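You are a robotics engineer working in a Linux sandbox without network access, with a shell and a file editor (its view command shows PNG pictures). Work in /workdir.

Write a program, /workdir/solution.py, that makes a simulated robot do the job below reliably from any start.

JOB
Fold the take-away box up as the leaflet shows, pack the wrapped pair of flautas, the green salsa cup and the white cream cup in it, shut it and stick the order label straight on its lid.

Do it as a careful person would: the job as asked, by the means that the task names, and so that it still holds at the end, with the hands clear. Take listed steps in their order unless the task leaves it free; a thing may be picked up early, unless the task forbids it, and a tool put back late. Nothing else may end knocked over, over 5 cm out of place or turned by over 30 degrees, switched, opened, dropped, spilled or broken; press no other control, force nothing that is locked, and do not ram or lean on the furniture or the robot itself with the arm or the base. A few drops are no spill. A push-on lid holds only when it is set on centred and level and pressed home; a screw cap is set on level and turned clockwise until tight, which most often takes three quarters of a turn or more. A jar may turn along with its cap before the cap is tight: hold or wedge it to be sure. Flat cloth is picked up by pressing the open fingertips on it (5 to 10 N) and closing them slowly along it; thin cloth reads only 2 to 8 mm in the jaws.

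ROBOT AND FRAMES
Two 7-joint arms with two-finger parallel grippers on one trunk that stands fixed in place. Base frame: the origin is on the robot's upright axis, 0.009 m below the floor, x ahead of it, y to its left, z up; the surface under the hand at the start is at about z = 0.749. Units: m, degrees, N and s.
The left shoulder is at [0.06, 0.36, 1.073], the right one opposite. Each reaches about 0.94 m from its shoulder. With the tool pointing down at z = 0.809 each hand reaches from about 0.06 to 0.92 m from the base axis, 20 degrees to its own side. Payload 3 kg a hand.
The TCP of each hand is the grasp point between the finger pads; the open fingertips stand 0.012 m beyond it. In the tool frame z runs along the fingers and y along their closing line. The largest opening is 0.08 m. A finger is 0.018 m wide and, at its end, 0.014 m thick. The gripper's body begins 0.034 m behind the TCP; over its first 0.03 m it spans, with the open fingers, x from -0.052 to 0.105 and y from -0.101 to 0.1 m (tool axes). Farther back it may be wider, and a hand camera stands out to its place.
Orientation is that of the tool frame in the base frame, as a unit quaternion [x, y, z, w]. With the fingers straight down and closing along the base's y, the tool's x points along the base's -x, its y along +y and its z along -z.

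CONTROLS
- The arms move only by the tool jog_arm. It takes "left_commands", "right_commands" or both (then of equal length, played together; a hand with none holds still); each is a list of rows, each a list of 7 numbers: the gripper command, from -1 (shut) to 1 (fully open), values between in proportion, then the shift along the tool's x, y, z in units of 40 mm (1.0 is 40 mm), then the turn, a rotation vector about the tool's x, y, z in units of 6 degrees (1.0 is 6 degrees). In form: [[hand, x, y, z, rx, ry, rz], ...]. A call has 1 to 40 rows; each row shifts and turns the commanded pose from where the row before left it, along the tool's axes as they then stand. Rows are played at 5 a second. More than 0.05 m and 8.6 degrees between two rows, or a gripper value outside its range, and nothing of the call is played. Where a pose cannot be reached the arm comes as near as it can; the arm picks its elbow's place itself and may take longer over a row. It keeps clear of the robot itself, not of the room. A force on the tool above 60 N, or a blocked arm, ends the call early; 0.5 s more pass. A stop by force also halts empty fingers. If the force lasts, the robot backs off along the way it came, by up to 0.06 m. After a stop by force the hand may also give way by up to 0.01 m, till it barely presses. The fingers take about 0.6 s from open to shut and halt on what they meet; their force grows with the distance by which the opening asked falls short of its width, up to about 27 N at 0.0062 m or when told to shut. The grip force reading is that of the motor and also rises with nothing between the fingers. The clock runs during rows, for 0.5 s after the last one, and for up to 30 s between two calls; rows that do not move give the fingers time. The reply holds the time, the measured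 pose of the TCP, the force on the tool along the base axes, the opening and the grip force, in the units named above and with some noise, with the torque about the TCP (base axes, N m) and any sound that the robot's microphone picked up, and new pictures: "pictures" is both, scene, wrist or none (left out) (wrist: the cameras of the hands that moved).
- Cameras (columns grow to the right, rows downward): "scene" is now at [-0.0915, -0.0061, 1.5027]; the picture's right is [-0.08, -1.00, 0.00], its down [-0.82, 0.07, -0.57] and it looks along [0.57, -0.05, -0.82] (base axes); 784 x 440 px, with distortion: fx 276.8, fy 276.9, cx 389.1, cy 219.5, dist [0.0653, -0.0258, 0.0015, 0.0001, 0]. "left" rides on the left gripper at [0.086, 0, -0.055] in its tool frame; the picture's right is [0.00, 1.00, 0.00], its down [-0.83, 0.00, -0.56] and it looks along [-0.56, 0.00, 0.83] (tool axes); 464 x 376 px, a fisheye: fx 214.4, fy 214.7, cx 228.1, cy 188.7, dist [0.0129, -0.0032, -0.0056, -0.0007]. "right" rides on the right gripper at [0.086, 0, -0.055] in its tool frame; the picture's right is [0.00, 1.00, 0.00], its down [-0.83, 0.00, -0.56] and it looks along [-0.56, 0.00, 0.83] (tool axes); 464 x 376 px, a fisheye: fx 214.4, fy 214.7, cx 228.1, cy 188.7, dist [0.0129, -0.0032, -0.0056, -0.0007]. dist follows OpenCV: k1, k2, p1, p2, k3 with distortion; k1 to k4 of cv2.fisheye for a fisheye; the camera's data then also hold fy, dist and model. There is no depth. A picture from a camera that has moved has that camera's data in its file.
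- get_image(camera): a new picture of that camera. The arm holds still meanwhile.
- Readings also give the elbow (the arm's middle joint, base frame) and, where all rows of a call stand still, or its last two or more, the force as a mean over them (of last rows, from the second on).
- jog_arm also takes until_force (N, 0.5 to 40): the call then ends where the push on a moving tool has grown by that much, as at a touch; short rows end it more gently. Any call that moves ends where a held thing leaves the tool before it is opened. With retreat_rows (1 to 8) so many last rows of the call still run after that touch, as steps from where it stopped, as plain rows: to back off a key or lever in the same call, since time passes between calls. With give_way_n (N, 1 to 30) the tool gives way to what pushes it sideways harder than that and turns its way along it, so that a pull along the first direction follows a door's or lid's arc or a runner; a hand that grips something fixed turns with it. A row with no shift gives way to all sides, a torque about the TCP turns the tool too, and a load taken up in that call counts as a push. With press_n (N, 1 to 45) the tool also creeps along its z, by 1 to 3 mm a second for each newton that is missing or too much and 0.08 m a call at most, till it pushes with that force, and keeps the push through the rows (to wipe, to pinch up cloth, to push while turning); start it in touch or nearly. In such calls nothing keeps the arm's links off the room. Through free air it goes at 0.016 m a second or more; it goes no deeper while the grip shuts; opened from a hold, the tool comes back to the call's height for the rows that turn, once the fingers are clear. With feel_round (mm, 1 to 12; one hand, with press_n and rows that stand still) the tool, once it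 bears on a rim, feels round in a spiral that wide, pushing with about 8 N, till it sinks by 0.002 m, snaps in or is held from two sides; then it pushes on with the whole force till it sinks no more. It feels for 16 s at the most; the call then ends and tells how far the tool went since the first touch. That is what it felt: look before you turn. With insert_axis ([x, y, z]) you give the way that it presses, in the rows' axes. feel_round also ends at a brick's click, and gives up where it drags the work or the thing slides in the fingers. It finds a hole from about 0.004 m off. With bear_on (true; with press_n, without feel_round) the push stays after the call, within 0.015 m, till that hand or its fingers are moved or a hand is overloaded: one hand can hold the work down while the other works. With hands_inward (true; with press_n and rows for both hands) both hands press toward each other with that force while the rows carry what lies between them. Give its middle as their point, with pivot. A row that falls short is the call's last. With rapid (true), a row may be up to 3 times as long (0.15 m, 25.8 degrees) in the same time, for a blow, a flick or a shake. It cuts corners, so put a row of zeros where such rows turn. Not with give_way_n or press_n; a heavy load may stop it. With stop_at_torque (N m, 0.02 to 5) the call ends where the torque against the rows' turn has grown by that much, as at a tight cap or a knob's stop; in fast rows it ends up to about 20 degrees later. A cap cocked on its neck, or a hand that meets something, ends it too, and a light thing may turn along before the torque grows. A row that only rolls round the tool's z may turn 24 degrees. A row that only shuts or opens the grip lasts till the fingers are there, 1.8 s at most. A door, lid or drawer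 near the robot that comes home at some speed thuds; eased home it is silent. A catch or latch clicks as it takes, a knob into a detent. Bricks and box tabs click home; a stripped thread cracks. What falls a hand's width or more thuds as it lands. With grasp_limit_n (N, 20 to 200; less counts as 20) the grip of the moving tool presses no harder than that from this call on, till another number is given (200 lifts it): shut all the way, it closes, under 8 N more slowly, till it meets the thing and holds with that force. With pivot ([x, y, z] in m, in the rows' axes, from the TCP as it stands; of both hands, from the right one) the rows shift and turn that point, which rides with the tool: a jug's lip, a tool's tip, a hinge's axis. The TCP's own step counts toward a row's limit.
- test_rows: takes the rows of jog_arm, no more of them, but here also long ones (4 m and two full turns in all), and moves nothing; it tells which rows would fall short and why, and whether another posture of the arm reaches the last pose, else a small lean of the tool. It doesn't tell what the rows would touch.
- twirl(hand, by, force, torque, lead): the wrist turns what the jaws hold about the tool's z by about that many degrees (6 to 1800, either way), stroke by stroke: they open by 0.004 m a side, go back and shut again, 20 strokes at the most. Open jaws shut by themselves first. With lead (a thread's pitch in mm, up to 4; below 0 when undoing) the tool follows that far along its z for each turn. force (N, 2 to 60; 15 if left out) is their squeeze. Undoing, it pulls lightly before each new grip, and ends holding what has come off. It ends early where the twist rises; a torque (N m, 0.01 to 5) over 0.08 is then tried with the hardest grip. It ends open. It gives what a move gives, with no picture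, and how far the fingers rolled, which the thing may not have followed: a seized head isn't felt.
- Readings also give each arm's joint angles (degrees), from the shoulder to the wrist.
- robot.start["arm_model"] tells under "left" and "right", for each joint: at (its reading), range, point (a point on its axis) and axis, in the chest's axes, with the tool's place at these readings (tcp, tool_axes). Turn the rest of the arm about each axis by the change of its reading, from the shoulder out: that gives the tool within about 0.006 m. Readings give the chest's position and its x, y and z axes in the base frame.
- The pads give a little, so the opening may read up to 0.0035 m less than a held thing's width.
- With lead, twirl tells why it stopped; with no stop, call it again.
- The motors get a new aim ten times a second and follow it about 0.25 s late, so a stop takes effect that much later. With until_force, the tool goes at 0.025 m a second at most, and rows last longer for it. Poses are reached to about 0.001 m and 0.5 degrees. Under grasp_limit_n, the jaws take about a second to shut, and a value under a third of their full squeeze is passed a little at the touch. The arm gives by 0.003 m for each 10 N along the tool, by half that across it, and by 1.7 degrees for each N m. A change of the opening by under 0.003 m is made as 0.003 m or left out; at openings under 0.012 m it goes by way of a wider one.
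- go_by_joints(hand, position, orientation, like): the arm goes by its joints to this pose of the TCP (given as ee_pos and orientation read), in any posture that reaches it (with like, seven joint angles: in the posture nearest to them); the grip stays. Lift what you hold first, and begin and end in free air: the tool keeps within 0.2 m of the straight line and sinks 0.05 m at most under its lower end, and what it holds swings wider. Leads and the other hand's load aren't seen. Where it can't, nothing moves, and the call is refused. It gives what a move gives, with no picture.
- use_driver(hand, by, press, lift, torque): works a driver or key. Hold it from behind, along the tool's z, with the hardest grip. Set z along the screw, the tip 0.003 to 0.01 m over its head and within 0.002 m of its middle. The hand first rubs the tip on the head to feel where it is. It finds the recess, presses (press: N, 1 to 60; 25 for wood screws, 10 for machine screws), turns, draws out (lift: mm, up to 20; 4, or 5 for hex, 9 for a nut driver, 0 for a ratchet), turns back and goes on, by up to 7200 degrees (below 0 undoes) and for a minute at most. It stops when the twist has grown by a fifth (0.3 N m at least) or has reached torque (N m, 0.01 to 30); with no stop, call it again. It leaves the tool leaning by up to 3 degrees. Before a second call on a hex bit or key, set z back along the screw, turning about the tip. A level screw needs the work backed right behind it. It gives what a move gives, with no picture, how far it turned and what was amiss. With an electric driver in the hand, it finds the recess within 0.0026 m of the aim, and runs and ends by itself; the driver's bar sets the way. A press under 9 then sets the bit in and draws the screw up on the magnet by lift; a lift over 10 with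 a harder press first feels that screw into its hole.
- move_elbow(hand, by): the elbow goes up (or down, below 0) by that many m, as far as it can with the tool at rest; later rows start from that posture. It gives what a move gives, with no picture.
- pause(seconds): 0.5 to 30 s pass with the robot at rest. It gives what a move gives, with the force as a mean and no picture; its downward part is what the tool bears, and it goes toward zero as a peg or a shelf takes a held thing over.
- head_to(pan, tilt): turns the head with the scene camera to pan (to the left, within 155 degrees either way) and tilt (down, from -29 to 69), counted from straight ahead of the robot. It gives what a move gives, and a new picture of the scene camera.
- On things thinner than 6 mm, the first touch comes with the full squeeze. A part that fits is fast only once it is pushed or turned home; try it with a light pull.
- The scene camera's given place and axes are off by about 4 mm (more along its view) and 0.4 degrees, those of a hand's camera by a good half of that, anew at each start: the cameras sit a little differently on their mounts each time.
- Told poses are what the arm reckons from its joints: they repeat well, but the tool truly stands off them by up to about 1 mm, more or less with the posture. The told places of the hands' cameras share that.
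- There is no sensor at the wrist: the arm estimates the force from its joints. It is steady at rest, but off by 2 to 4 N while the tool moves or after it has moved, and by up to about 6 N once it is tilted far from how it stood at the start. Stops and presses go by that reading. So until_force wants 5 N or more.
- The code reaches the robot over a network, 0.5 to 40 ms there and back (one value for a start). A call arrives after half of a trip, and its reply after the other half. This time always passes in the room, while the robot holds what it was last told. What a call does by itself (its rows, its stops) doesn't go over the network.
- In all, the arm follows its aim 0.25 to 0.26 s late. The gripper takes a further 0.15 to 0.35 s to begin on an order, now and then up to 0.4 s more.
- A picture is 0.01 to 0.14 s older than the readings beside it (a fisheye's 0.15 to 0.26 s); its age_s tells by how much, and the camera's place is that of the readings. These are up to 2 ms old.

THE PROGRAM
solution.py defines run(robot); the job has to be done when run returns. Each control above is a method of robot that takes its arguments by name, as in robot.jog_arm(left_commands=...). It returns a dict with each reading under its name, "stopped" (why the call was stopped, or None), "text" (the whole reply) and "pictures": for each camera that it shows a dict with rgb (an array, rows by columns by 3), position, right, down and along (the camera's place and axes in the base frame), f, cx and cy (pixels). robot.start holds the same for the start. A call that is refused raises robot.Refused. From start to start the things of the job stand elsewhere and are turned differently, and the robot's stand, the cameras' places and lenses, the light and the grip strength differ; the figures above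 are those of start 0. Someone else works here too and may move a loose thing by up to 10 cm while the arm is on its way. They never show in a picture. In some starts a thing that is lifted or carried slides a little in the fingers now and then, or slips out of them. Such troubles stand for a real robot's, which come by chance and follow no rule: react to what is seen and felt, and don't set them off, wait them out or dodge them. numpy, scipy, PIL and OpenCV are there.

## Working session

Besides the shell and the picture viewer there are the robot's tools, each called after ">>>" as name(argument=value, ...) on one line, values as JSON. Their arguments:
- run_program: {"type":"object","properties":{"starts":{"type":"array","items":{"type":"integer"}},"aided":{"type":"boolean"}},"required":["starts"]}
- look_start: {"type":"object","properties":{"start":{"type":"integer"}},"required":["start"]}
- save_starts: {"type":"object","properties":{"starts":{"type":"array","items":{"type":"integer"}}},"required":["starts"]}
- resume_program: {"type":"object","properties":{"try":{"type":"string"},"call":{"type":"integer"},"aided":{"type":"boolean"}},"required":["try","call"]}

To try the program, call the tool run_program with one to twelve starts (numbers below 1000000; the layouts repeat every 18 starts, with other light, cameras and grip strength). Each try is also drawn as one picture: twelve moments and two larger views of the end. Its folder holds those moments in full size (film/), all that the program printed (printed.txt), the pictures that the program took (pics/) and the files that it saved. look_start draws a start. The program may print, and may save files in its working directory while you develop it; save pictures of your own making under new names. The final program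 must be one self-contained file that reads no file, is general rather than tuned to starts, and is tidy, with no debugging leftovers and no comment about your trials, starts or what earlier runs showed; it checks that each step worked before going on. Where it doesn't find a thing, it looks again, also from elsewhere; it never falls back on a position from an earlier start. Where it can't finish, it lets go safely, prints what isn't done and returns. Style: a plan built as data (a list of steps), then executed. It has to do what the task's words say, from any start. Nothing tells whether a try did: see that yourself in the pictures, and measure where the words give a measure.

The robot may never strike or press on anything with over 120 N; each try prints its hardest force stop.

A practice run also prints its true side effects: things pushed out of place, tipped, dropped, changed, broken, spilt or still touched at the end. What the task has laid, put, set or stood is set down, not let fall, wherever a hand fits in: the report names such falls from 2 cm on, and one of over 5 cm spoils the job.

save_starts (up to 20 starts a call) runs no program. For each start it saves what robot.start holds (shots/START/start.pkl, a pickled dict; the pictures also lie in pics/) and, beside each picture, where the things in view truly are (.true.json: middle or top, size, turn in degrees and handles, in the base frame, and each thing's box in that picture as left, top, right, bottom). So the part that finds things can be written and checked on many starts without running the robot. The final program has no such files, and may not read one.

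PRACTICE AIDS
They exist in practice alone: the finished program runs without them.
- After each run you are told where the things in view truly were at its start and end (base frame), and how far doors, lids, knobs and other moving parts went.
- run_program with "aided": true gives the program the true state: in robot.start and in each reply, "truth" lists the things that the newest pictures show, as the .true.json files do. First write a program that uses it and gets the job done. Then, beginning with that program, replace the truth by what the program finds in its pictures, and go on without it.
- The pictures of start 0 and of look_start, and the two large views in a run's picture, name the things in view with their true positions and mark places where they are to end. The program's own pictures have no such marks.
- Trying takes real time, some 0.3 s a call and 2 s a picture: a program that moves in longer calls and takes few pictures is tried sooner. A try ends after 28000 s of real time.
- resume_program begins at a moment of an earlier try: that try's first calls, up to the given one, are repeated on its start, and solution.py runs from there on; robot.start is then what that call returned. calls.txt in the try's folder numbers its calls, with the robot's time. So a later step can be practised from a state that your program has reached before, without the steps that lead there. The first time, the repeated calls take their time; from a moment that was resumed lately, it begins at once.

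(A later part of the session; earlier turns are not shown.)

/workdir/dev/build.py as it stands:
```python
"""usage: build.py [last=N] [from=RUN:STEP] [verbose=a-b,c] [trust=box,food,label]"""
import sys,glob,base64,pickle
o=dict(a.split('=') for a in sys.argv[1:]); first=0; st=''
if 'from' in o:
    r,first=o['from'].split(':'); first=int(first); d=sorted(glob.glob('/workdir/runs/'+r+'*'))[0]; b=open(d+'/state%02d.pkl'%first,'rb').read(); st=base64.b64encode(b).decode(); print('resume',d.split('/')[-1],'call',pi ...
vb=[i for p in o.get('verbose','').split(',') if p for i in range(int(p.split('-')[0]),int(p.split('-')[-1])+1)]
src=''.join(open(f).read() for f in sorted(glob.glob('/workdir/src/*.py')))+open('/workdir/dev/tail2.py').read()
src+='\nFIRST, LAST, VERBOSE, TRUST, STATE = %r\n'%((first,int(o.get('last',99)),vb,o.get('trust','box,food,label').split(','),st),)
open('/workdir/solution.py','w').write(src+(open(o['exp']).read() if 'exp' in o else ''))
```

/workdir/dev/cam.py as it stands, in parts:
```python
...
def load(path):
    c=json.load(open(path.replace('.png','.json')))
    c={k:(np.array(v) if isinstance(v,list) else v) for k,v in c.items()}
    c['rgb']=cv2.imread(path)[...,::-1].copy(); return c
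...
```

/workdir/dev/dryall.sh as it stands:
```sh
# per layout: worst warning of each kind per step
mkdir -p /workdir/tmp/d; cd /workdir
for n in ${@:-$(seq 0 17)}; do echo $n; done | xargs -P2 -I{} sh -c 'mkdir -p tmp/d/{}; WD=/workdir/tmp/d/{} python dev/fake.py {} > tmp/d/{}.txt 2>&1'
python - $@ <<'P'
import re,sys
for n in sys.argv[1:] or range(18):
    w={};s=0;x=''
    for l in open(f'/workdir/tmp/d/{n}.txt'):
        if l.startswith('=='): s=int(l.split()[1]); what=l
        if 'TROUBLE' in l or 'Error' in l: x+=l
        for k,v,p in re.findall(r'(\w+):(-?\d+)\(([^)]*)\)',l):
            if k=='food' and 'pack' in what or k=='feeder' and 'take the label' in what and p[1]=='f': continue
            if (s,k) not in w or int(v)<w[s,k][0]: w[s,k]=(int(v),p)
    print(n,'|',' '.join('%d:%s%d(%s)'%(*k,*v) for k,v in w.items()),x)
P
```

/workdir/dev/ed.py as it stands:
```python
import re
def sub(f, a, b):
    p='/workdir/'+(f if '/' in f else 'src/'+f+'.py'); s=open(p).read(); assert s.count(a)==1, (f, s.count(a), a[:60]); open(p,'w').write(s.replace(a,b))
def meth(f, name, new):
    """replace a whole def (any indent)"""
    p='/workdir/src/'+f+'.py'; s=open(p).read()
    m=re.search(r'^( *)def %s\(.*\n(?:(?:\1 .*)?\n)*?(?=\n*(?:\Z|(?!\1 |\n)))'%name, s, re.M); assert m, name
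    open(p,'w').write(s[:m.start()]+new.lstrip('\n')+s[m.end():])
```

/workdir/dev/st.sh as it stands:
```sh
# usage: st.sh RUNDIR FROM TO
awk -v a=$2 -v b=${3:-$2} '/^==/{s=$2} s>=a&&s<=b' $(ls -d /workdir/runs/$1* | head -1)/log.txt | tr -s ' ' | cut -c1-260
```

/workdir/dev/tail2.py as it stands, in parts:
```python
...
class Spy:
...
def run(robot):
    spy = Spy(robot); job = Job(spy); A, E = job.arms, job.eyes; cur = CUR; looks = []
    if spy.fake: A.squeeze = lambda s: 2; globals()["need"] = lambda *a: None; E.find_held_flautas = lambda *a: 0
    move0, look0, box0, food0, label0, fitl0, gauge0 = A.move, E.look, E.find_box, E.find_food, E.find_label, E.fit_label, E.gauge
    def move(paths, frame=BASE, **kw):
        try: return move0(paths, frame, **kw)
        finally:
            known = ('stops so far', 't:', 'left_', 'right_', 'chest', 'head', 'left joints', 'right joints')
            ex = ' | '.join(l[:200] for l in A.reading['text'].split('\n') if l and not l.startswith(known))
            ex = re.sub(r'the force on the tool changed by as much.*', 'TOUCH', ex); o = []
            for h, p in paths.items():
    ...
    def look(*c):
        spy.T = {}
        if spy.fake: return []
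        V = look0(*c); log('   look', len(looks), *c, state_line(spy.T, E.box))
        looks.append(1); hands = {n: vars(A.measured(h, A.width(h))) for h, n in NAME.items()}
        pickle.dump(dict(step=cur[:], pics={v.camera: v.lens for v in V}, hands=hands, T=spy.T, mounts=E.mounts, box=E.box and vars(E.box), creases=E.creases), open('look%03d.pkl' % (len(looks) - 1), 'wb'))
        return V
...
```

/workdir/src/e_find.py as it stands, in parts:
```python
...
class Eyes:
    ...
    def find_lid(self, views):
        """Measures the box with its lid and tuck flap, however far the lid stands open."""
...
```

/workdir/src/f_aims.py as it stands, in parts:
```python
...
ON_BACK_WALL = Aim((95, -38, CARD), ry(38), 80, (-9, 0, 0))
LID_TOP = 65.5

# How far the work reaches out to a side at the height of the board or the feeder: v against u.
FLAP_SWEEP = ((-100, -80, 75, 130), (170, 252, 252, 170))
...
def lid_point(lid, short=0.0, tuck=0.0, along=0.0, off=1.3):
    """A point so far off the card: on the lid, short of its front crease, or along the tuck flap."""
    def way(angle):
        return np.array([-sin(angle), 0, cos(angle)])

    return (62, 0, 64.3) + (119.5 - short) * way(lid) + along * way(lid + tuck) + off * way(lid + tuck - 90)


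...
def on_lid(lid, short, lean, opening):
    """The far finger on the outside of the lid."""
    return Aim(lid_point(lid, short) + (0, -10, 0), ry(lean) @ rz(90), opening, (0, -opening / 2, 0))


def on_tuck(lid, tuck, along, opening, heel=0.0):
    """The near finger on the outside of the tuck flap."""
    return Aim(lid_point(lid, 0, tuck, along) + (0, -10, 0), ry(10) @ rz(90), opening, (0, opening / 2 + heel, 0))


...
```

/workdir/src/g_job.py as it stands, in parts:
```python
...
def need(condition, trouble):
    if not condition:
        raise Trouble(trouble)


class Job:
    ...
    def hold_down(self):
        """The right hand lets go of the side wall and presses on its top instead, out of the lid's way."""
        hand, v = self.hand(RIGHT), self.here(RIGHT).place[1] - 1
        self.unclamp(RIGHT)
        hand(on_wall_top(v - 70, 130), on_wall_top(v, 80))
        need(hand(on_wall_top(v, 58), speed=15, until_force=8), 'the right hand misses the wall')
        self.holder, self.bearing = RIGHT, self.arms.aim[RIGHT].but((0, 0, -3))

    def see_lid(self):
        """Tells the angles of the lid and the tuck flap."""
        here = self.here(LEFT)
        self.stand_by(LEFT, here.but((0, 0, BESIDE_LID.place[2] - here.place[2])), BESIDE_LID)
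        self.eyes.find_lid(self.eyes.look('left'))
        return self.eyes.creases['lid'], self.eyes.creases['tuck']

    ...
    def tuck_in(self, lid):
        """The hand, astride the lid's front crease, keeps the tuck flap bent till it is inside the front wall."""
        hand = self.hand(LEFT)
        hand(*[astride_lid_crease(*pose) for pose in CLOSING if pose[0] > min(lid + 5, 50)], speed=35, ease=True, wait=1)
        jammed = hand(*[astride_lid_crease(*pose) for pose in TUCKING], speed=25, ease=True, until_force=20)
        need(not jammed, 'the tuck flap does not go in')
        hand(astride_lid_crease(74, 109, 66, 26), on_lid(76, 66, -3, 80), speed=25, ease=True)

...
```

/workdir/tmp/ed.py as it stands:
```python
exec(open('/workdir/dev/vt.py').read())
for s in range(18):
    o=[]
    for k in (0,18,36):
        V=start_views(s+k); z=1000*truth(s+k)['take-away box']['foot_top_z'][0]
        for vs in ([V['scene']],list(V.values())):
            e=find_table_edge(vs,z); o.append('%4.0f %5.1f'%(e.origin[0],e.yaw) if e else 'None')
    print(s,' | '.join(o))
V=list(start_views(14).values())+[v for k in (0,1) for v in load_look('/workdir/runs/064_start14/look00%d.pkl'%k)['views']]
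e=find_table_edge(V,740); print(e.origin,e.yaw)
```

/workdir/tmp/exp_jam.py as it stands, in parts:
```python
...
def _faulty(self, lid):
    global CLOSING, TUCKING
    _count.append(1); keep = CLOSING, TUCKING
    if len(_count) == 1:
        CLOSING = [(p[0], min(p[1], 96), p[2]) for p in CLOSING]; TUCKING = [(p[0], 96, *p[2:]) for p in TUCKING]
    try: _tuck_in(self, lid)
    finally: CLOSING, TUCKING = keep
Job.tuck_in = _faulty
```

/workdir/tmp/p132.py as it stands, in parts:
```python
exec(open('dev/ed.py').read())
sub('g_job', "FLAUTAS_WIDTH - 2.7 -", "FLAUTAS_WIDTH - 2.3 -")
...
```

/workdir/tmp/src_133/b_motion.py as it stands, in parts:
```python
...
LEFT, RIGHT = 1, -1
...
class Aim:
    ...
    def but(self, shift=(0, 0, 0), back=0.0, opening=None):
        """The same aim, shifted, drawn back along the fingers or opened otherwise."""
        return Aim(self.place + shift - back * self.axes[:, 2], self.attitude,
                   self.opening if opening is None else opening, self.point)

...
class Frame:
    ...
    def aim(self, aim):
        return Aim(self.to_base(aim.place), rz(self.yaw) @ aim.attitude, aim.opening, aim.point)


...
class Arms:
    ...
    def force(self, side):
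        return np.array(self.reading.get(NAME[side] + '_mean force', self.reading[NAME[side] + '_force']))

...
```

```bash
cd /workdir && sed -i 's/96/93/g; s/^    try: _tuck_in/        self.eyes.box.origin[0] -= 10; self.eyes.box.origin[2] += 4\n    try: _tuck_in/; s/finally: CLOSING, TUCKING = keep/finally: CLOSING, TUCKING = keep; self.eyes.box.origin[2] -= 4 * (len(_count) == 1)/' tmp/exp_jam.py && cat tmp/exp_jam.py && python dev/build.py trust= from=134:31 verbose=32 last=33 exp=tmp/exp_jam.py
```

```text
_tuck_in, _count = Job.tuck_in, []
def _faulty(self, lid):
    global CLOSING, TUCKING
    _count.append(1); keep = CLOSING, TUCKING
    if len(_count) == 1:
        CLOSING = [(p[0], min(p[1], 93), p[2]) for p in CLOSING]; TUCKING = [(p[0], 93, *p[2:]) for p in TUCKING]
        self.eyes.box.origin[0] -= 10; self.eyes.box.origin[2] += 4
    try: _tuck_in(self, lid)
    finally: CLOSING, TUCKING = keep; self.eyes.box.origin[2] -= 4 * (len(_count) == 1)
Job.tuck_in = _faulty
resume 134_start74 call 394
```

>>> resume_program(try="134_start74", call=394, aided=true)

```text
start 74: the program ran to its end; ended at 665 s after 95 calls; force stops 0; side effects: none; picture: runs/141_start74/film.png
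truly, at the start (base frame, m): take-away box middle [0.484, -0.249, 0.751], turned -120.0 degrees; wrapped pair of flautas middle [0.453, 0.158, 0.77], turned 64.0 degrees; take-away box inside top [0.487, -0.251, 0.753], turned -120.0 degrees; green salsa cup middle [0.526, 0.074, 0.769], turned 64.0 degrees; white cream cup middle [0.563, 0.151, 0.769], turned 64.0 degrees; order label middle [0.526, -0.589, 0.825], turned -68.0 degrees; take-away box right outer wall middle [0.418, -0.361, 0.751], turned to 0.0 degrees (shut 90.0, open 0.0); take-away box right wall top middle [0.4, -0.391, 0.751], turned to 0.0 degrees (shut 90.0, open 0.0); take-away box right back ear middle [0.501, -0.401, 0.751], turned to 0.0 degrees (shut 90.0, open 0.0); take-away box right front ear middle [0.343, -0.308, 0.751], turned to -0.0 degrees (shut 90.0, open 0.0); pink prep board middle [0.506, 0.132, 0.754], turned 64.0 degrees; take-away box back wall middle [0.564, -0.296, 0.751], turned to -0.0 degrees (shut 90.0, open 0.0); take-away box front wall middle [0.404, -0.202, 0.751], turned to 0.0 degrees (shut 90.0, open 0.0); take-away box right inner wall middle [0.383, -0.42, 0.751], turned to 0.0 degrees (shut 90.0, open 0.0); take-away box left front ear middle [0.467, -0.097, 0.751], turned to -0.0 degrees (shut 90.0, open 0.0); take-away box right lid wing middle [0.588, -0.438, 0.751], turned to 0.0 degrees (shut 90.0, open 0.0)
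truly, at the end (base frame, m): take-away box middle [0.459, -0.126, 0.751], turned -93.0 degrees; take-away box inside top [0.463, -0.126, 0.753], turned -93.0 degrees; green salsa cup middle [0.436, -0.183, 0.765], turned 141.0 degrees; white cream cup middle [0.439, -0.094, 0.765], turned 93.0 degrees; order label middle [0.526, -0.589, 0.825], turned -68.0 degrees; take-away box right lid wing middle [0.454, -0.213, 0.836], turned to 88.0 degrees (shut 90.0, open 0.0); take-away box right wall top middle [0.455, -0.221, 0.815], turned to 88.5 degrees (shut 90.0, open 0.0); take-away box right outer wall middle [0.455, -0.224, 0.783], turned to 89.6 degrees (shut 90.0, open 0.0); take-away box right inner wall middle [0.455, -0.217, 0.784], turned to 90.9 degrees (shut 90.0, open 0.0); take-away box tuck flap middle [0.402, -0.123, 0.885], turned to 55.3 degrees (shut 90.0, open 0.0); take-away box left lid wing middle [0.462, -0.038, 0.836], turned to 88.0 degrees (shut 90.0, open 0.0); take-away box left wall top middle [0.463, -0.031, 0.815], turned to 87.5 degrees (shut 90.0, open 0.0); take-away box lid middle [0.474, -0.126, 0.853], turned to 48.5 degrees (shut 90.0, open 0.0); take-away box front wall middle [0.398, -0.123, 0.783], turned to 90.7 degrees (shut 90.0, open 0.0); take-away box left outer wall middle [0.464, -0.027, 0.783], turned to 89.6 degrees (shut 90.0, open 0.0); pink prep board middle [0.506, 0.132, 0.754], turned 64.0 degrees
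truly, parts that move: take-away box right outer wall turns from 90 (shut) to 0 (open) degrees: 0 at the start, 0 to 89.9 on the way, 89.6 at the end; take-away box right wall top turns from 90 (shut) to 0 (open) degrees: 0 at the start, 0 to 89.3 on the way, 88.5 at the end; take-away box right back ear turns from 90 (shut) to 0 (open) degrees: 0 at the start, 0 to 0 on the way, 0 at the end; take-away box right front ear turns from 90 (shut) to 0 (open) degrees: -0 at the start, -0 to 89.5 on the way, 89.5 at the end; take-away box back wall turns from 90 (shut) to 0 (open) degrees: -0 at the start, -0 to 91.2 on the way, 91 at the end; take-away box front wall turns from 90 (shut) to 0 (open) degrees: 0 at the start, 0 to 91.2 on the way, 90.7 at the end; take-away box right inner wall turns from 90 (shut) to 0 (open) degrees: 0 at the start, 0 to 91.2 on the way, 90.9 at the end; take-away box left front ear turns from 90 (shut) to 0 (open) degrees: -0 at the start, -0 to 89.6 on the way, 89.6 at the end
Trying to shut the lid: the lid springs open
Trying to shut the lid: the lid springs open
Trying to shut the lid: the lid springs open
```

```bash
cd /workdir && sh dev/st.sh 141 32 33 | sed -E 's/ flaut.*//; s/ (BW|[LR](LW|WT|IW))=[0-9]+//g' | cut -c1-170 | tail -n +10
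```

```text
 t602 L[19 10 97] w77.9 :: box[9 1 -3] y0 t0 L=54 TF=82
 t603 L[12 10 84] d[-0 -0 2] w74.1 F[-3 -0 6] :: box[9 1 -3] y0 t0 L=67 TF=82
 t605 L[10 10 79] w80.0 :: box[6 2 -3] y1 t0 L=72 TF=70
 t607 L[7 10 65] d[2 -1 7] w79.3 F[-3 4 16] :: box[7 1 1] y1 t0 L=86 TF=53
 t609 L[7 10 105] w80.0 :: box[1 3 1] y3 t0 L=54 TF=55
 t611 L[70 150 215] w80.0 :: box[1 3 1] y3 t0 L=42 TF=55
 look 1 left box[1 3 1] y3 t0 L=42 TF=55
 box [439 -130 4] moved 6 err [-0.5 -4.6 0.7] L 46/42 TF 51/55
TROUBLE the lid springs open
 look 2 left right box[1 5 1] y-1 t0 L=42 TF=55
 t615 L[70 150 215] w80.0 :: box[1 5 1] y-1 t0 L=42 TF=55
 look 3 left box[1 5 1] y-1 t0 L=42 TF=55
 box [440 -135 3] moved 6 err [ 0.2 -9.8 0. ] L 48/42 TF 48/55
 t619 R[400 -222 821] d[1 -1 3] w0.0 F[1 1 13] :: box[-0 10 1] y-0 t0 L=42 TF=55
 t621 L[1 10 145] w69.9 :: box[-0 10 1] y-0 t0 L=42 TF=55
 t623 L[8 10 108] w63.1 :: box[7 7 1] y-3 t0 L=56 TF=92
 t624 L[19 10 97] w63.3 :: box[17 5 1] y-6 t0 L=62 TF=93
 t626 L[12 10 84] w63.4 g2 :: box[18 5 1] y-6 t0 L=73 TF=84
 t628 L[10 10 79] w79.7 :: box[15 7 1] y-4 t0 L=77 TF=69
 t630 L[7 10 65] d[2 -0 8] w78.8 F[-4 3 14] :: box[14 6 1] y-4 t0 L=86 TF=54
 t631 L[7 10 105] w79.6 :: box[10 8 1] y-2 t0 L=57 TF=55
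 t633 L[70 150 215] w79.6 :: box[10 8 1] y-2 t0 L=47 TF=55
 by joints left [34 4 1 132 29 35 -75] None
 look 4 left box[10 8 1] y-2 t0 L=47 TF=55
 box [448 -133 1] moved 11 err [-1. -7.1 -0.1] L 52/47 TF 50/55
TROUBLE the lid springs open
 look 5 left right box[1 7 1] y0 t0 L=47 TF=55
 t638 L[70 150 215] w79.6 :: box[1 7 1] y0 t0 L=47 TF=55
 look 6 left box[1 7 1] y0 t0 L=47 TF=55
 box [449 -128 1] moved 5 err [ 0.2 -2.5 -0.3] L 49/47 TF 53/55
 t641 R[400 -222 821] d[1 -1 3] w0.0 F[1 2 12] :: box[-0 2 1] y0 t0 L=47 TF=55
 t643 L[-2 10 143] w68.5 :: box[-0 2 1] y0 t0 L=47 TF=55
 t645 L[7 10 107] w64.6 :: box[7 -2 1] y-4 t0 L=57
 t646 L[19 10 97] w61.7 F[-2 2 5] :: box[18 -3 1] y-7 t0 L=64
 t648 L[12 10 84] w62.0 :: box[19 -3 1] y-8 t0 L=75 TF=79
 t650 L[10 10 79] w80.0 :: box[16 -2 1] y-6 t0 L=78 TF=69
 t652 L[7 10 65] d[2 -1 7] w79.2 F[-3 4 15] :: box[15 -1 1] y-6 t0 L=86 TF=51
 t653 L[7 10 105] w80.0 :: box[10 2 1] y-4 t0 L=58 TF=55
 t656 L[70 150 215] d[-1 -2 -0] w80.0 :: box[10 2 1] y-4 t0 L=49 TF=55
 look 7 left box[10 2 1] y-4 t0 L=49 TF=55
 box [456 -135 -4] moved 14 err [-2.1 -9.2 -0.5] L 55/49 TF 48/55
TROUBLE the lid springs open
 look 8 left right box[2 9 1] y1 t0 L=48 TF=55
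GAVE UP
 t663 L[516 21 965] w80.0 R[400 -222 821] w20.0 :: box[2 9 1] y1 t0 L=48 TF=55
 t665 R[400 -272 900] w20.0 :: box[2 9 1] y1 t0 L=48 TF=55
```

```bash
cd /workdir && python - <<'E'
exec(open('dev/ed.py').read())
sub('f_aims','lid_point(lid, short) + (0, -10, 0)','lid_point(lid, short) + NEAR_HOLD')
sub('f_aims','lid_point(lid, 0, tuck, along) + (0, -10, 0)','lid_point(lid, 0, tuck, along) + NEAR_HOLD')
sub('f_aims','''LID_TOP = 65.5
''','''LID_TOP = 65.5
NEAR_HOLD = (0, 45, 0)  # the lid is pushed close to the other hand, or the box would turn about it
''')
sub('g_job',"self.eyes.find_lid(self.eyes.look('left'))","self.eyes.find_lid(self.eyes.look('left', 'right'))")
E
sed -i 's/E.find_held_flautas = lambda \*a: 0/E.find_held_flautas = lambda *a: 0; E.find_lid = lambda *a: 0/' dev/tail2.py
python dev/build.py && sh dev/dryall.sh | sed -E 's/ ([0-9]|[12][0-9]):[a-zA-Z]+-?[0-9]+\([^)]*\)//g'; python dev/build.py trust= from=134:31 verbose=32 last=33 exp=tmp/exp_jam.py
```

```text
0 | 
1 |  
2 | 35:table-8(rbody) 
3 | 
4 | 
5 | 
6 | 34:joint1(r4) 34:IK-2() 
7 |  
8 |  
9 | 
10 |  
11 |  
12 | 
13 | 35:table-7(rbody) 
14 | 
15 | 35:table-8(rbody) 
16 |  
17 |  
resume 134_start74 call 394
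```

>>> resume_program(try="134_start74", call=394, aided=true)

```text
start 74: the program ran to its end; ended at 672 s after 100 calls; force stops 0; side effects: none; picture: runs/142_start74/film.png
truly, at the start (base frame, m): take-away box middle [0.484, -0.249, 0.751], turned -120.0 degrees; wrapped pair of flautas middle [0.453, 0.158, 0.77], turned 64.0 degrees; take-away box inside top [0.487, -0.251, 0.753], turned -120.0 degrees; green salsa cup middle [0.526, 0.074, 0.769], turned 64.0 degrees; white cream cup middle [0.563, 0.151, 0.769], turned 64.0 degrees; order label middle [0.526, -0.589, 0.825], turned -68.0 degrees; take-away box right outer wall middle [0.418, -0.361, 0.751], turned to 0.0 degrees (shut 90.0, open 0.0); take-away box right wall top middle [0.4, -0.391, 0.751], turned to 0.0 degrees (shut 90.0, open 0.0); take-away box right back ear middle [0.501, -0.401, 0.751], turned to 0.0 degrees (shut 90.0, open 0.0); take-away box right front ear middle [0.343, -0.308, 0.751], turned to -0.0 degrees (shut 90.0, open 0.0); pink prep board middle [0.506, 0.132, 0.754], turned 64.0 degrees; take-away box back wall middle [0.564, -0.296, 0.751], turned to -0.0 degrees (shut 90.0, open 0.0); take-away box front wall middle [0.404, -0.202, 0.751], turned to 0.0 degrees (shut 90.0, open 0.0); take-away box right inner wall middle [0.383, -0.42, 0.751], turned to 0.0 degrees (shut 90.0, open 0.0); take-away box left front ear middle [0.467, -0.097, 0.751], turned to -0.0 degrees (shut 90.0, open 0.0); take-away box right lid wing middle [0.588, -0.438, 0.751], turned to 0.0 degrees (shut 90.0, open 0.0)
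truly, at the end (base frame, m): order label middle [0.526, -0.589, 0.825], turned -68.0 degrees; take-away box right wall top middle [0.446, -0.223, 0.814], turned to 90.3 degrees (shut 90.0, open 0.0); take-away box lid middle [0.443, -0.128, 0.812], turned to 91.1 degrees (shut 90.0, open 0.0); take-away box left wall top middle [0.439, -0.033, 0.815], turned to 87.6 degrees (shut 90.0, open 0.0); take-away box back wall middle [0.503, -0.126, 0.783], turned to 91.0 degrees (shut 90.0, open 0.0); take-away box right outer wall middle [0.446, -0.227, 0.783], turned to 89.6 degrees (shut 90.0, open 0.0); take-away box right lid wing middle [0.446, -0.216, 0.789], turned to 87.9 degrees (shut 90.0, open 0.0); take-away box right inner wall middle [0.446, -0.22, 0.783], turned to 90.1 degrees (shut 90.0, open 0.0); take-away box left lid wing middle [0.44, -0.041, 0.789], turned to 89.1 degrees (shut 90.0, open 0.0); take-away box left inner wall middle [0.439, -0.037, 0.784], turned to 91.8 degrees (shut 90.0, open 0.0); take-away box left outer wall middle [0.439, -0.03, 0.783], turned to 89.6 degrees (shut 90.0, open 0.0); take-away box front wall middle [0.381, -0.131, 0.783], turned to 89.3 degrees (shut 90.0, open 0.0); pink prep board middle [0.506, 0.132, 0.754], turned 64.0 degrees; label feeder middle [0.55, -0.579, 0.787], turned -68.0 degrees
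truly, parts that move: take-away box right outer wall turns from 90 (shut) to 0 (open) degrees: 0 at the start, 0 to 89.6 on the way, 89.6 at the end; take-away box right wall top turns from 90 (shut) to 0 (open) degrees: 0 at the start, 0 to 90.3 on the way, 90.3 at the end; take-away box right back ear turns from 90 (shut) to 0 (open) degrees: 0 at the start, 0 to 0 on the way, 0 at the end; take-away box right front ear turns from 90 (shut) to 0 (open) degrees: -0 at the start, -0 to 89.5 on the way, 89.5 at the end; take-away box back wall turns from 90 (shut) to 0 (open) degrees: -0 at the start, -0 to 91.2 on the way, 91 at the end; take-away box front wall turns from 90 (shut) to 0 (open) degrees: 0 at the start, 0 to 91.2 on the way, 89.3 at the end; take-away box right inner wall turns from 90 (shut) to 0 (open) degrees: 0 at the start, 0 to 91.2 on the way, 90.1 at the end; take-away box left front ear turns from 90 (shut) to 0 (open) degrees: -0 at the start, -0 to 89.5 on the way, 89.5 at the end
Trying to shut the lid: the lid springs open
Trying to shut the lid: the lid springs open
```

```bash
cd /workdir && sh dev/st.sh 142 32 33 | sed -E 's/ flaut.*//; s/ (BW|[LR](LW|WT|IW))=[0-9]+//g' | cut -c1-130 | grep -v look | head -50
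```

```text
== 32 shut the lid @399
 t584 L[70 150 215] w79.6 :: box[1 2 1] y0 t0 L=-29 TF=70
 box [450 -128 1] moved 4 err [ 1.9 -1.4 0.9] L -25/-29 TF 63/70
 t587 R[401 -222 821] d[0 -0 3] w0.0 F[1 1 12] :: box[-2 1 1] y-1 t0 L=-29 TF=70
 t589 L[95 -45 260] w61.6 :: box[-2 1 1] y-1 t0 L=-29 TF=70
 t592 L[45 -45 175] w61.6 F[-1 3 5] :: box[-2 1 1] y-1 t0 L=-23 TF=115
 t594 L[68 -45 160] d[0 -1 4] w40.3 g3 F[1 -1 7] :: box[-2 1 1] y-1 t0 L=-7 TF=108
 t596 L[68 -45 150] w47.5 :: box[-2 1 1] y-1 t0 L=-3 TF=112
 t600 L[19 -45 97] w77.9 :: box[8 1 -3] y-1 t0 L=53 TF=86
 t602 L[12 -45 84] w74.1 F[-1 2 7] :: box[7 1 -3] y-1 t0 L=66 TF=86
 t604 L[10 -45 79] w80.0 :: box[4 1 -3] y-1 t0 L=72 TF=70
 t606 L[7 -45 65] d[1 -1 7] w79.0 F[-2 4 15] :: box[4 0 1] y-1 t0 L=86 TF=56
 t607 L[7 -45 105] w79.8 :: box[1 1 1] y0 t0 L=54 TF=56
 t610 L[70 150 215] w79.7 :: box[1 1 1] y0 t0 L=42 TF=56
 box [442 -128 0] moved 3 err [ 0.7 -1.1 -0.8] L 46/42 TF 54/56
TROUBLE the lid springs open
 t615 L[70 150 215] w79.7 :: box[-1 1 1] y1 t0 L=42 TF=56
 box [440 -129 1] moved 3 err [-1.1 -2.3 -0.4] L 45/42 TF 55/56
 t618 R[401 -222 821] d[0 -0 3] w0.0 F[0 2 11] :: box[1 2 1] y0 t0 L=42 TF=56
 t621 L[3 -45 148] w67.7 :: box[1 2 1] y0 t0 L=42 TF=56
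 t623 L[10 -45 111] w64.9 :: box[1 2 1] y0 t0 L=52 TF=95
 t624 L[19 -45 97] w62.1 F[-3 1 6] :: box[11 2 1] y-1 t0 L=61 TF=102
 t626 L[12 -45 84] d[4 -1 11] w63.1 g5 F[1 5 22] :: box[12 2 1] y-1 t0 L=63 TF=100
 t628 L[10 -45 79] d[6 -2 15] w80.0 F[7 2 27] :: box[13 0 1] y-1 t0 FW=84 L=64 TF=94
 t630 L[7 -45 65] d[13 -3 28] w78.4 F[3 6 53] :: box[12 -1 1] y-1 t0 FW=84 L=70 TF=87
 t631 L[7 -45 105] w80.0 :: box[8 2 1] y1 t0 L=58 TF=70
 t633 L[70 150 215] d[-1 0 -2] w80.0 :: box[8 2 1] y1 t0 L=42 TF=70
 box [448 -128 1] moved 9 err [ 0.1 -1.3 -1. ] L 46/42 TF 67/70
TROUBLE the lid springs open
 t638 L[70 150 215] w80.0 :: box[-0 1 1] y1 t0 L=42 TF=70
 box [447 -129 1] moved 1 err [-0.9 -1.8 -0.8] L 45/42 TF 69/70
 t642 R[401 -222 821] d[0 0 3] w0.0 F[1 3 11] :: box[1 2 1] y1 t0 L=42 TF=70
 t645 L[0 -45 148] w64.0 :: box[1 2 1] y1 t0 L=42 TF=70
 t647 L[10 -45 111] w64.1 :: box[1 2 1] y-0 t0 L=51 TF=98
 t649 L[19 -45 97] w62.5 :: box[4 2 1] y-0 t0 L=56 TF=114
 t650 L[12 -45 84] d[0 0 3] w63.8 g3 F[0 2 7] :: box[2 2 1] y-0 t0 L=67 TF=112
 t652 L[10 -45 79] w80.0 :: box[-3 1 1] y1 t0 L=73 TF=102
 t654 L[7 -45 65] d[1 -0 5] w79.6 F[-2 3 10] :: box[-5 1 1] y1 t0 L=91 TF=88
 t656 L[7 -45 105] w80.0 :: box[-5 1 1] y1 t0 L=91
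 t658 L[70 150 215] d[-1 -2 0] w80.0 :: box[-5 1 1] y1 t0 L=91
 by joints left [26 6 8 130 27 36 -75] None
 box [441 -131 1] moved 6 err [-0.8 -2.6 -0.6] L 90/91 TF 60/88
 t667 R[-20 -205 170] w80.0 :: box[1 3 1] y1 t0 L=91
== 33 check the lid @490
 t670 L[70 40 200] w80.0 
 box [443 -130 2] moved 2 err [ 0.5 -1.9 -0.2] L 91/91
END box[-0 2 1] y0 t0 L=91
```

```bash
cd /workdir && python - <<'E'
exec(open('dev/ed.py').read())
sub('g_job','self.arms.aim[RIGHT].but((0, 0, -3))','self.arms.aim[RIGHT].but((0, 0, -5))')
sub('g_job',"need(not jammed, 'the tuck flap does not go in')","need(not jammed and self.arms.force(LEFT)[2] < 19, 'the tuck flap does not go in')")
E
sed -n '/def hold_down/,/def see_lid/p;/def tuck_in/,/def shut_lid/p' src/g_job.py; python dev/build.py trust= from=134:31 verbose=32 last=33 exp=tmp/exp_jam.py
```

```text
    def hold_down(self):
        """The right hand lets go of the side wall and presses on its top instead, out of the lid's way."""
        hand, v = self.hand(RIGHT), self.here(RIGHT).place[1] - 1
        self.unclamp(RIGHT)
        hand(on_wall_top(v - 70, 130), on_wall_top(v, 80))
        need(hand(on_wall_top(v, 58), speed=15, until_force=8), 'the right hand misses the wall')
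        self.holder, self.bearing = RIGHT, self.arms.aim[RIGHT].but((0, 0, -5))

    def see_lid(self):
    def tuck_in(self, lid):
        """The hand, astride the lid's front crease, keeps the tuck flap bent till it is inside the front wall."""
        hand = self.hand(LEFT)
        hand(*[astride_lid_crease(*pose) for pose in CLOSING if pose[0] > min(lid + 5, 50)], speed=35, ease=True, wait=1)
        jammed = hand(*[astride_lid_crease(*pose) for pose in TUCKING], speed=25, ease=True, until_force=20)
        need(not jammed and self.arms.force(LEFT)[2] < 19, 'the tuck flap does not go in')
        hand(astride_lid_crease(74, 109, 66, 26), on_lid(76, 66, -3, 80), speed=25, ease=True)

    def shut_lid(self):
resume 134_start74 call 394
```

>>> resume_program(try="134_start74", call=394, aided=true)

```text
start 74: the program ran to its end; ended at 650 s after 71 calls; force stops 0; side effects: none; picture: runs/143_start74/film.png
truly, at the start (base frame, m): take-away box middle [0.484, -0.249, 0.751], turned -120.0 degrees; wrapped pair of flautas middle [0.453, 0.158, 0.77], turned 64.0 degrees; take-away box inside top [0.487, -0.251, 0.753], turned -120.0 degrees; green salsa cup middle [0.526, 0.074, 0.769], turned 64.0 degrees; white cream cup middle [0.563, 0.151, 0.769], turned 64.0 degrees; order label middle [0.526, -0.589, 0.825], turned -68.0 degrees; take-away box right outer wall middle [0.418, -0.361, 0.751], turned to 0.0 degrees (shut 90.0, open 0.0); take-away box right wall top middle [0.4, -0.391, 0.751], turned to 0.0 degrees (shut 90.0, open 0.0); take-away box right back ear middle [0.501, -0.401, 0.751], turned to 0.0 degrees (shut 90.0, open 0.0); take-away box right front ear middle [0.343, -0.308, 0.751], turned to -0.0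 degrees (shut 90.0, open 0.0); pink prep board middle [0.506, 0.132, 0.754], turned 64.0 degrees; take-away box back wall middle [0.564, -0.296, 0.751], turned to -0.0 degrees (shut 90.0, open 0.0); take-away box front wall middle [0.404, -0.202, 0.751], turned to 0.0 degrees (shut 90.0, open 0.0); take-away box right inner wall middle [0.383, -0.42, 0.751], turned to 0.0 degrees (shut 90.0, open 0.0); take-away box left front ear middle [0.467, -0.097, 0.751], turned to -0.0 degrees (shut 90.0, open 0.0); take-away box right lid wing middle [0.588, -0.438, 0.751], turned to 0.0 degrees (shut 90.0, open 0.0)
truly, at the end (base frame, m): order label middle [0.526, -0.589, 0.825], turned -68.0 degrees; take-away box right wall top middle [0.445, -0.222, 0.814], turned to 90.9 degrees (shut 90.0, open 0.0); take-away box lid middle [0.441, -0.126, 0.812], turned to 91.0 degrees (shut 90.0, open 0.0); take-away box left wall top middle [0.437, -0.031, 0.815], turned to 87.5 degrees (shut 90.0, open 0.0); take-away box back wall middle [0.502, -0.124, 0.783], turned to 91.2 degrees (shut 90.0, open 0.0); take-away box right outer wall middle [0.445, -0.225, 0.783], turned to 89.6 degrees (shut 90.0, open 0.0); take-away box right lid wing middle [0.445, -0.214, 0.789], turned to 87.9 degrees (shut 90.0, open 0.0); take-away box right inner wall middle [0.445, -0.218, 0.783], turned to 89.5 degrees (shut 90.0, open 0.0); take-away box left lid wing middle [0.437, -0.039, 0.789], turned to 89.1 degrees (shut 90.0, open 0.0); take-away box left inner wall middle [0.437, -0.035, 0.784], turned to 91.9 degrees (shut 90.0, open 0.0); take-away box left outer wall middle [0.436, -0.028, 0.783], turned to 89.6 degrees (shut 90.0, open 0.0); take-away box front wall middle [0.379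, -0.129, 0.783], turned to 89.2 degrees (shut 90.0, open 0.0); pink prep board middle [0.506, 0.132, 0.754], turned 64.0 degrees; label feeder middle [0.55, -0.579, 0.787], turned -68.0 degrees
truly, parts that move: take-away box right outer wall turns from 90 (shut) to 0 (open) degrees: 0 at the start, 0 to 90.4 on the way, 89.6 at the end; take-away box right wall top turns from 90 (shut) to 0 (open) degrees: 0 at the start, 0 to 90.9 on the way, 90.9 at the end; take-away box right back ear turns from 90 (shut) to 0 (open) degrees: 0 at the start, 0 to 0 on the way, 0 at the end; take-away box right front ear turns from 90 (shut) to 0 (open) degrees: -0 at the start, -0 to 89.5 on the way, 89.5 at the end; take-away box back wall turns from 90 (shut) to 0 (open) degrees: -0 at the start, -0 to 91.2 on the way, 91.2 at the end; take-away box front wall turns from 90 (shut) to 0 (open) degrees: 0 at the start, 0 to 91.2 on the way, 89.2 at the end; take-away box right inner wall turns from 90 (shut) to 0 (open) degrees: 0 at the start, 0 to 91.2 on the way, 89.5 at the end; take-away box left front ear turns from 90 (shut) to 0 (open) degrees: -0 at the start, -0 to 89.5 on the way, 89.5 at the end
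Trying to shut the lid: the lid springs open
```

```bash
cd /workdir && sh dev/st.sh 143 32 33 | sed -E 's/ flaut.*//; s/ (BW|L(LW|WT|IW)|RLW)=[0-9]+//g' | cut -c1-130 | grep -v look | head -44
```

```text
== 32 shut the lid @399
 t586 L[70 150 215] w79.6 :: box[1 2 1] y0 t0 L=-29 RWT=88 TF=70
 box [450 -128 1] moved 4 err [ 1.9 -1.2 0.9] L -25/-29 TF 63/70
 t589 R[400 -222 819] d[1 -0 5] w0.0 F[1 1 19] :: box[-2 1 1] y-1 t0 L=-29 RWT=88 TF=70
 t591 L[95 -45 260] w61.6 :: box[-2 1 1] y-1 t0 L=-29 RWT=88 TF=70
 t594 L[45 -45 175] w61.6 F[1 0 6] :: box[-2 1 1] y-1 t0 L=-22 RWT=88 TF=116
 t596 L[68 -45 160] d[0 -0 3] w40.3 g3 F[2 3 7] :: box[-2 1 1] y-1 t0 L=-7 RWT=88 TF=110
 t597 L[68 -45 150] w47.5 :: box[-2 1 1] y-1 t0 L=-3 RWT=88 TF=112
 t601 L[19 -45 97] w77.9 :: box[8 1 -3] y-1 t0 L=54 TF=85
 t603 L[12 -45 84] d[-1 -0 3] w74.2 F[-2 2 6] :: box[7 1 -3] y-1 t0 L=66 TF=85
 t604 L[10 -45 79] w80.0 :: box[4 2 -3] y0 t0 L=72 TF=70
 t607 L[7 -45 65] d[2 -1 7] w79.2 F[-2 5 15] :: box[4 1 1] y0 t0 L=86 TF=55
 t609 L[7 -45 105] w80.0 :: box[3 1 1] y1 t0 L=55 TF=56
 t612 L[70 150 215] d[-1 -2 -0] w80.0 :: box[3 1 1] y1 t0 L=42 TF=56
 box [443 -128 1] moved 3 err [-0.4 -1.2 -0.8] L 45/42 TF 54/56
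TROUBLE the lid springs open
 t618 L[70 150 215] w80.0 :: box[0 1 1] y1 t0 L=42 TF=56
 box [442 -129 1] moved 1 err [-1. -1.6 -0.6] L 45/42 TF 55/56
 t621 R[400 -222 819] d[0 -0 5] w0.0 F[2 2 19] :: box[1 2 1] y1 t0 L=42 TF=56
 t624 L[3 -45 148] w68.0 :: box[1 2 1] y1 t0 L=42 TF=56
 t626 L[10 -45 111] w62.1 :: box[1 2 1] y1 t0 L=52 TF=98
 t628 L[19 -45 97] w62.4 :: box[1 2 1] y1 t0 L=57 TF=117
 t629 L[12 -45 84] d[1 1 3] w62.9 g4 F[-1 1 8] :: box[1 2 1] y-0 t0 L=66 TF=114
 t631 L[10 -45 79] d[1 2 0] w80.0 :: box[-1 3 1] y2 t0 L=74 TF=102
 t633 L[7 -45 65] d[2 1 5] w79.6 F[-1 5 11] :: box[-1 3 1] y2 t0 L=91
 t634 L[7 -45 105] w80.0 :: box[-1 3 1] y2 t0 L=91
 t637 L[70 150 215] d[-0 0 -2] w80.0 :: box[-1 3 1] y2 t0 L=91
 box [440 -129 2] moved 3 err [-1.2 -2.6 -1. ] L 93/91 TF 72/89
 t644 R[-20 -205 170] w80.0 :: box[1 3 1] y1 t0 L=91
== 33 check the lid @460
 t648 L[70 40 200] w80.0 
 by joints left [40 21 5 107 -2 52 -132] None
 box [441 -128 2] moved 2 err [-0.2 -1.8 -0.7] L 91/91
END box[0 2 1] y1 t0 L=91
```

```bash
cd /workdir && sed -n '/def hover_over/,/def grip_frame/p' src/g_job.py && python - <<'E'
import glob,json
from PIL import Image, ImageDraw
fs=sorted(glob.glob('runs/133_start66/pics/*_left.json'))
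sel=[]
for f in fs:
    j=json.load(open(f)); p=j['position']; n=int(f.split('/')[-1][:3])
    if n>365 and p[1]>0.2 and p[2]<1.1 and n<430: sel.append((f,p))
print([(f.split('/')[-1][:3],[round(x,2) for x in p]) for f,p in sel])
sel=sel[:6]
W,H=348,282
im=Image.new('RGB',(W*3,H*2))
for i,(f,_) in enumerate(sel):
    p=Image.open(f[:-4]+'png').convert('RGB').resize((W,H)); ImageDraw.Draw(p).text((5,5),f.split('/')[-1][:3],fill=(255,255,0)); im.paste(p,((i%3)*W,(i//3)*H))
im.save('tmp/s66_a.png')
E
cat src/*.py > solution.py && python -m pyflakes solution.py 2>/dev/null; python -c "import ast;ast.parse(open('solution.py').read());print('ok')"; cp -r src tmp/src_144; cp solution.py tmp/solution_clean_144.py
```

```text
    def hover_over(self, name, opening):
        """Comes down over a piece of food, following it if it is moved. Gives the views of it where it lies."""
        def all_food(views, place):
            return {other: self.see_food(other, views, place) for other in eyes.food}[name]

        eyes, heights, views = self.eyes, [110, 40], []
        places = [eyes.food[name].origin, eyes.box.to_base((0, 200, 0)), *round_about(eyes.board.mean(0))]
        self.search(LEFT, places, 190, all_food, name)
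        for _ in range(8):
            old = eyes.food[name]
            self.hand(LEFT, Frame(*old.origin, self.grip_yaw(name)))(upright(0, 0, heights[0], opening), speed=140)
            views += eyes.look('left')
            new = self.see_food(name, views[-1:], old.origin, 130)
            need(new, f'the {name} is no longer to be seen')
            moved = np.linalg.norm(new.origin - old.origin) + abs(wrap(new.yaw - old.yaw, 180)) / 2
            views = views if moved < 5 else views[-1:]
            heights = heights[1:] if moved < (20 if heights[0] > 50 else 5) else heights
            if not heights:
                return views
        raise Trouble(f'the {name} does not lie still')

    def grip_frame(self, name):
[('367', [0.46, 0.32, 0.99]), ('370', [0.47, 0.36, 0.92]), ('373', [0.47, 0.36, 0.85]), ('377', [0.46, 0.32, 0.99]), ('380', [0.52, 0.39, 0.92]), ('383', [0.52, 0.39, 0.85]), ('402', [0.52, 0.39, 0.91])]
ok
```

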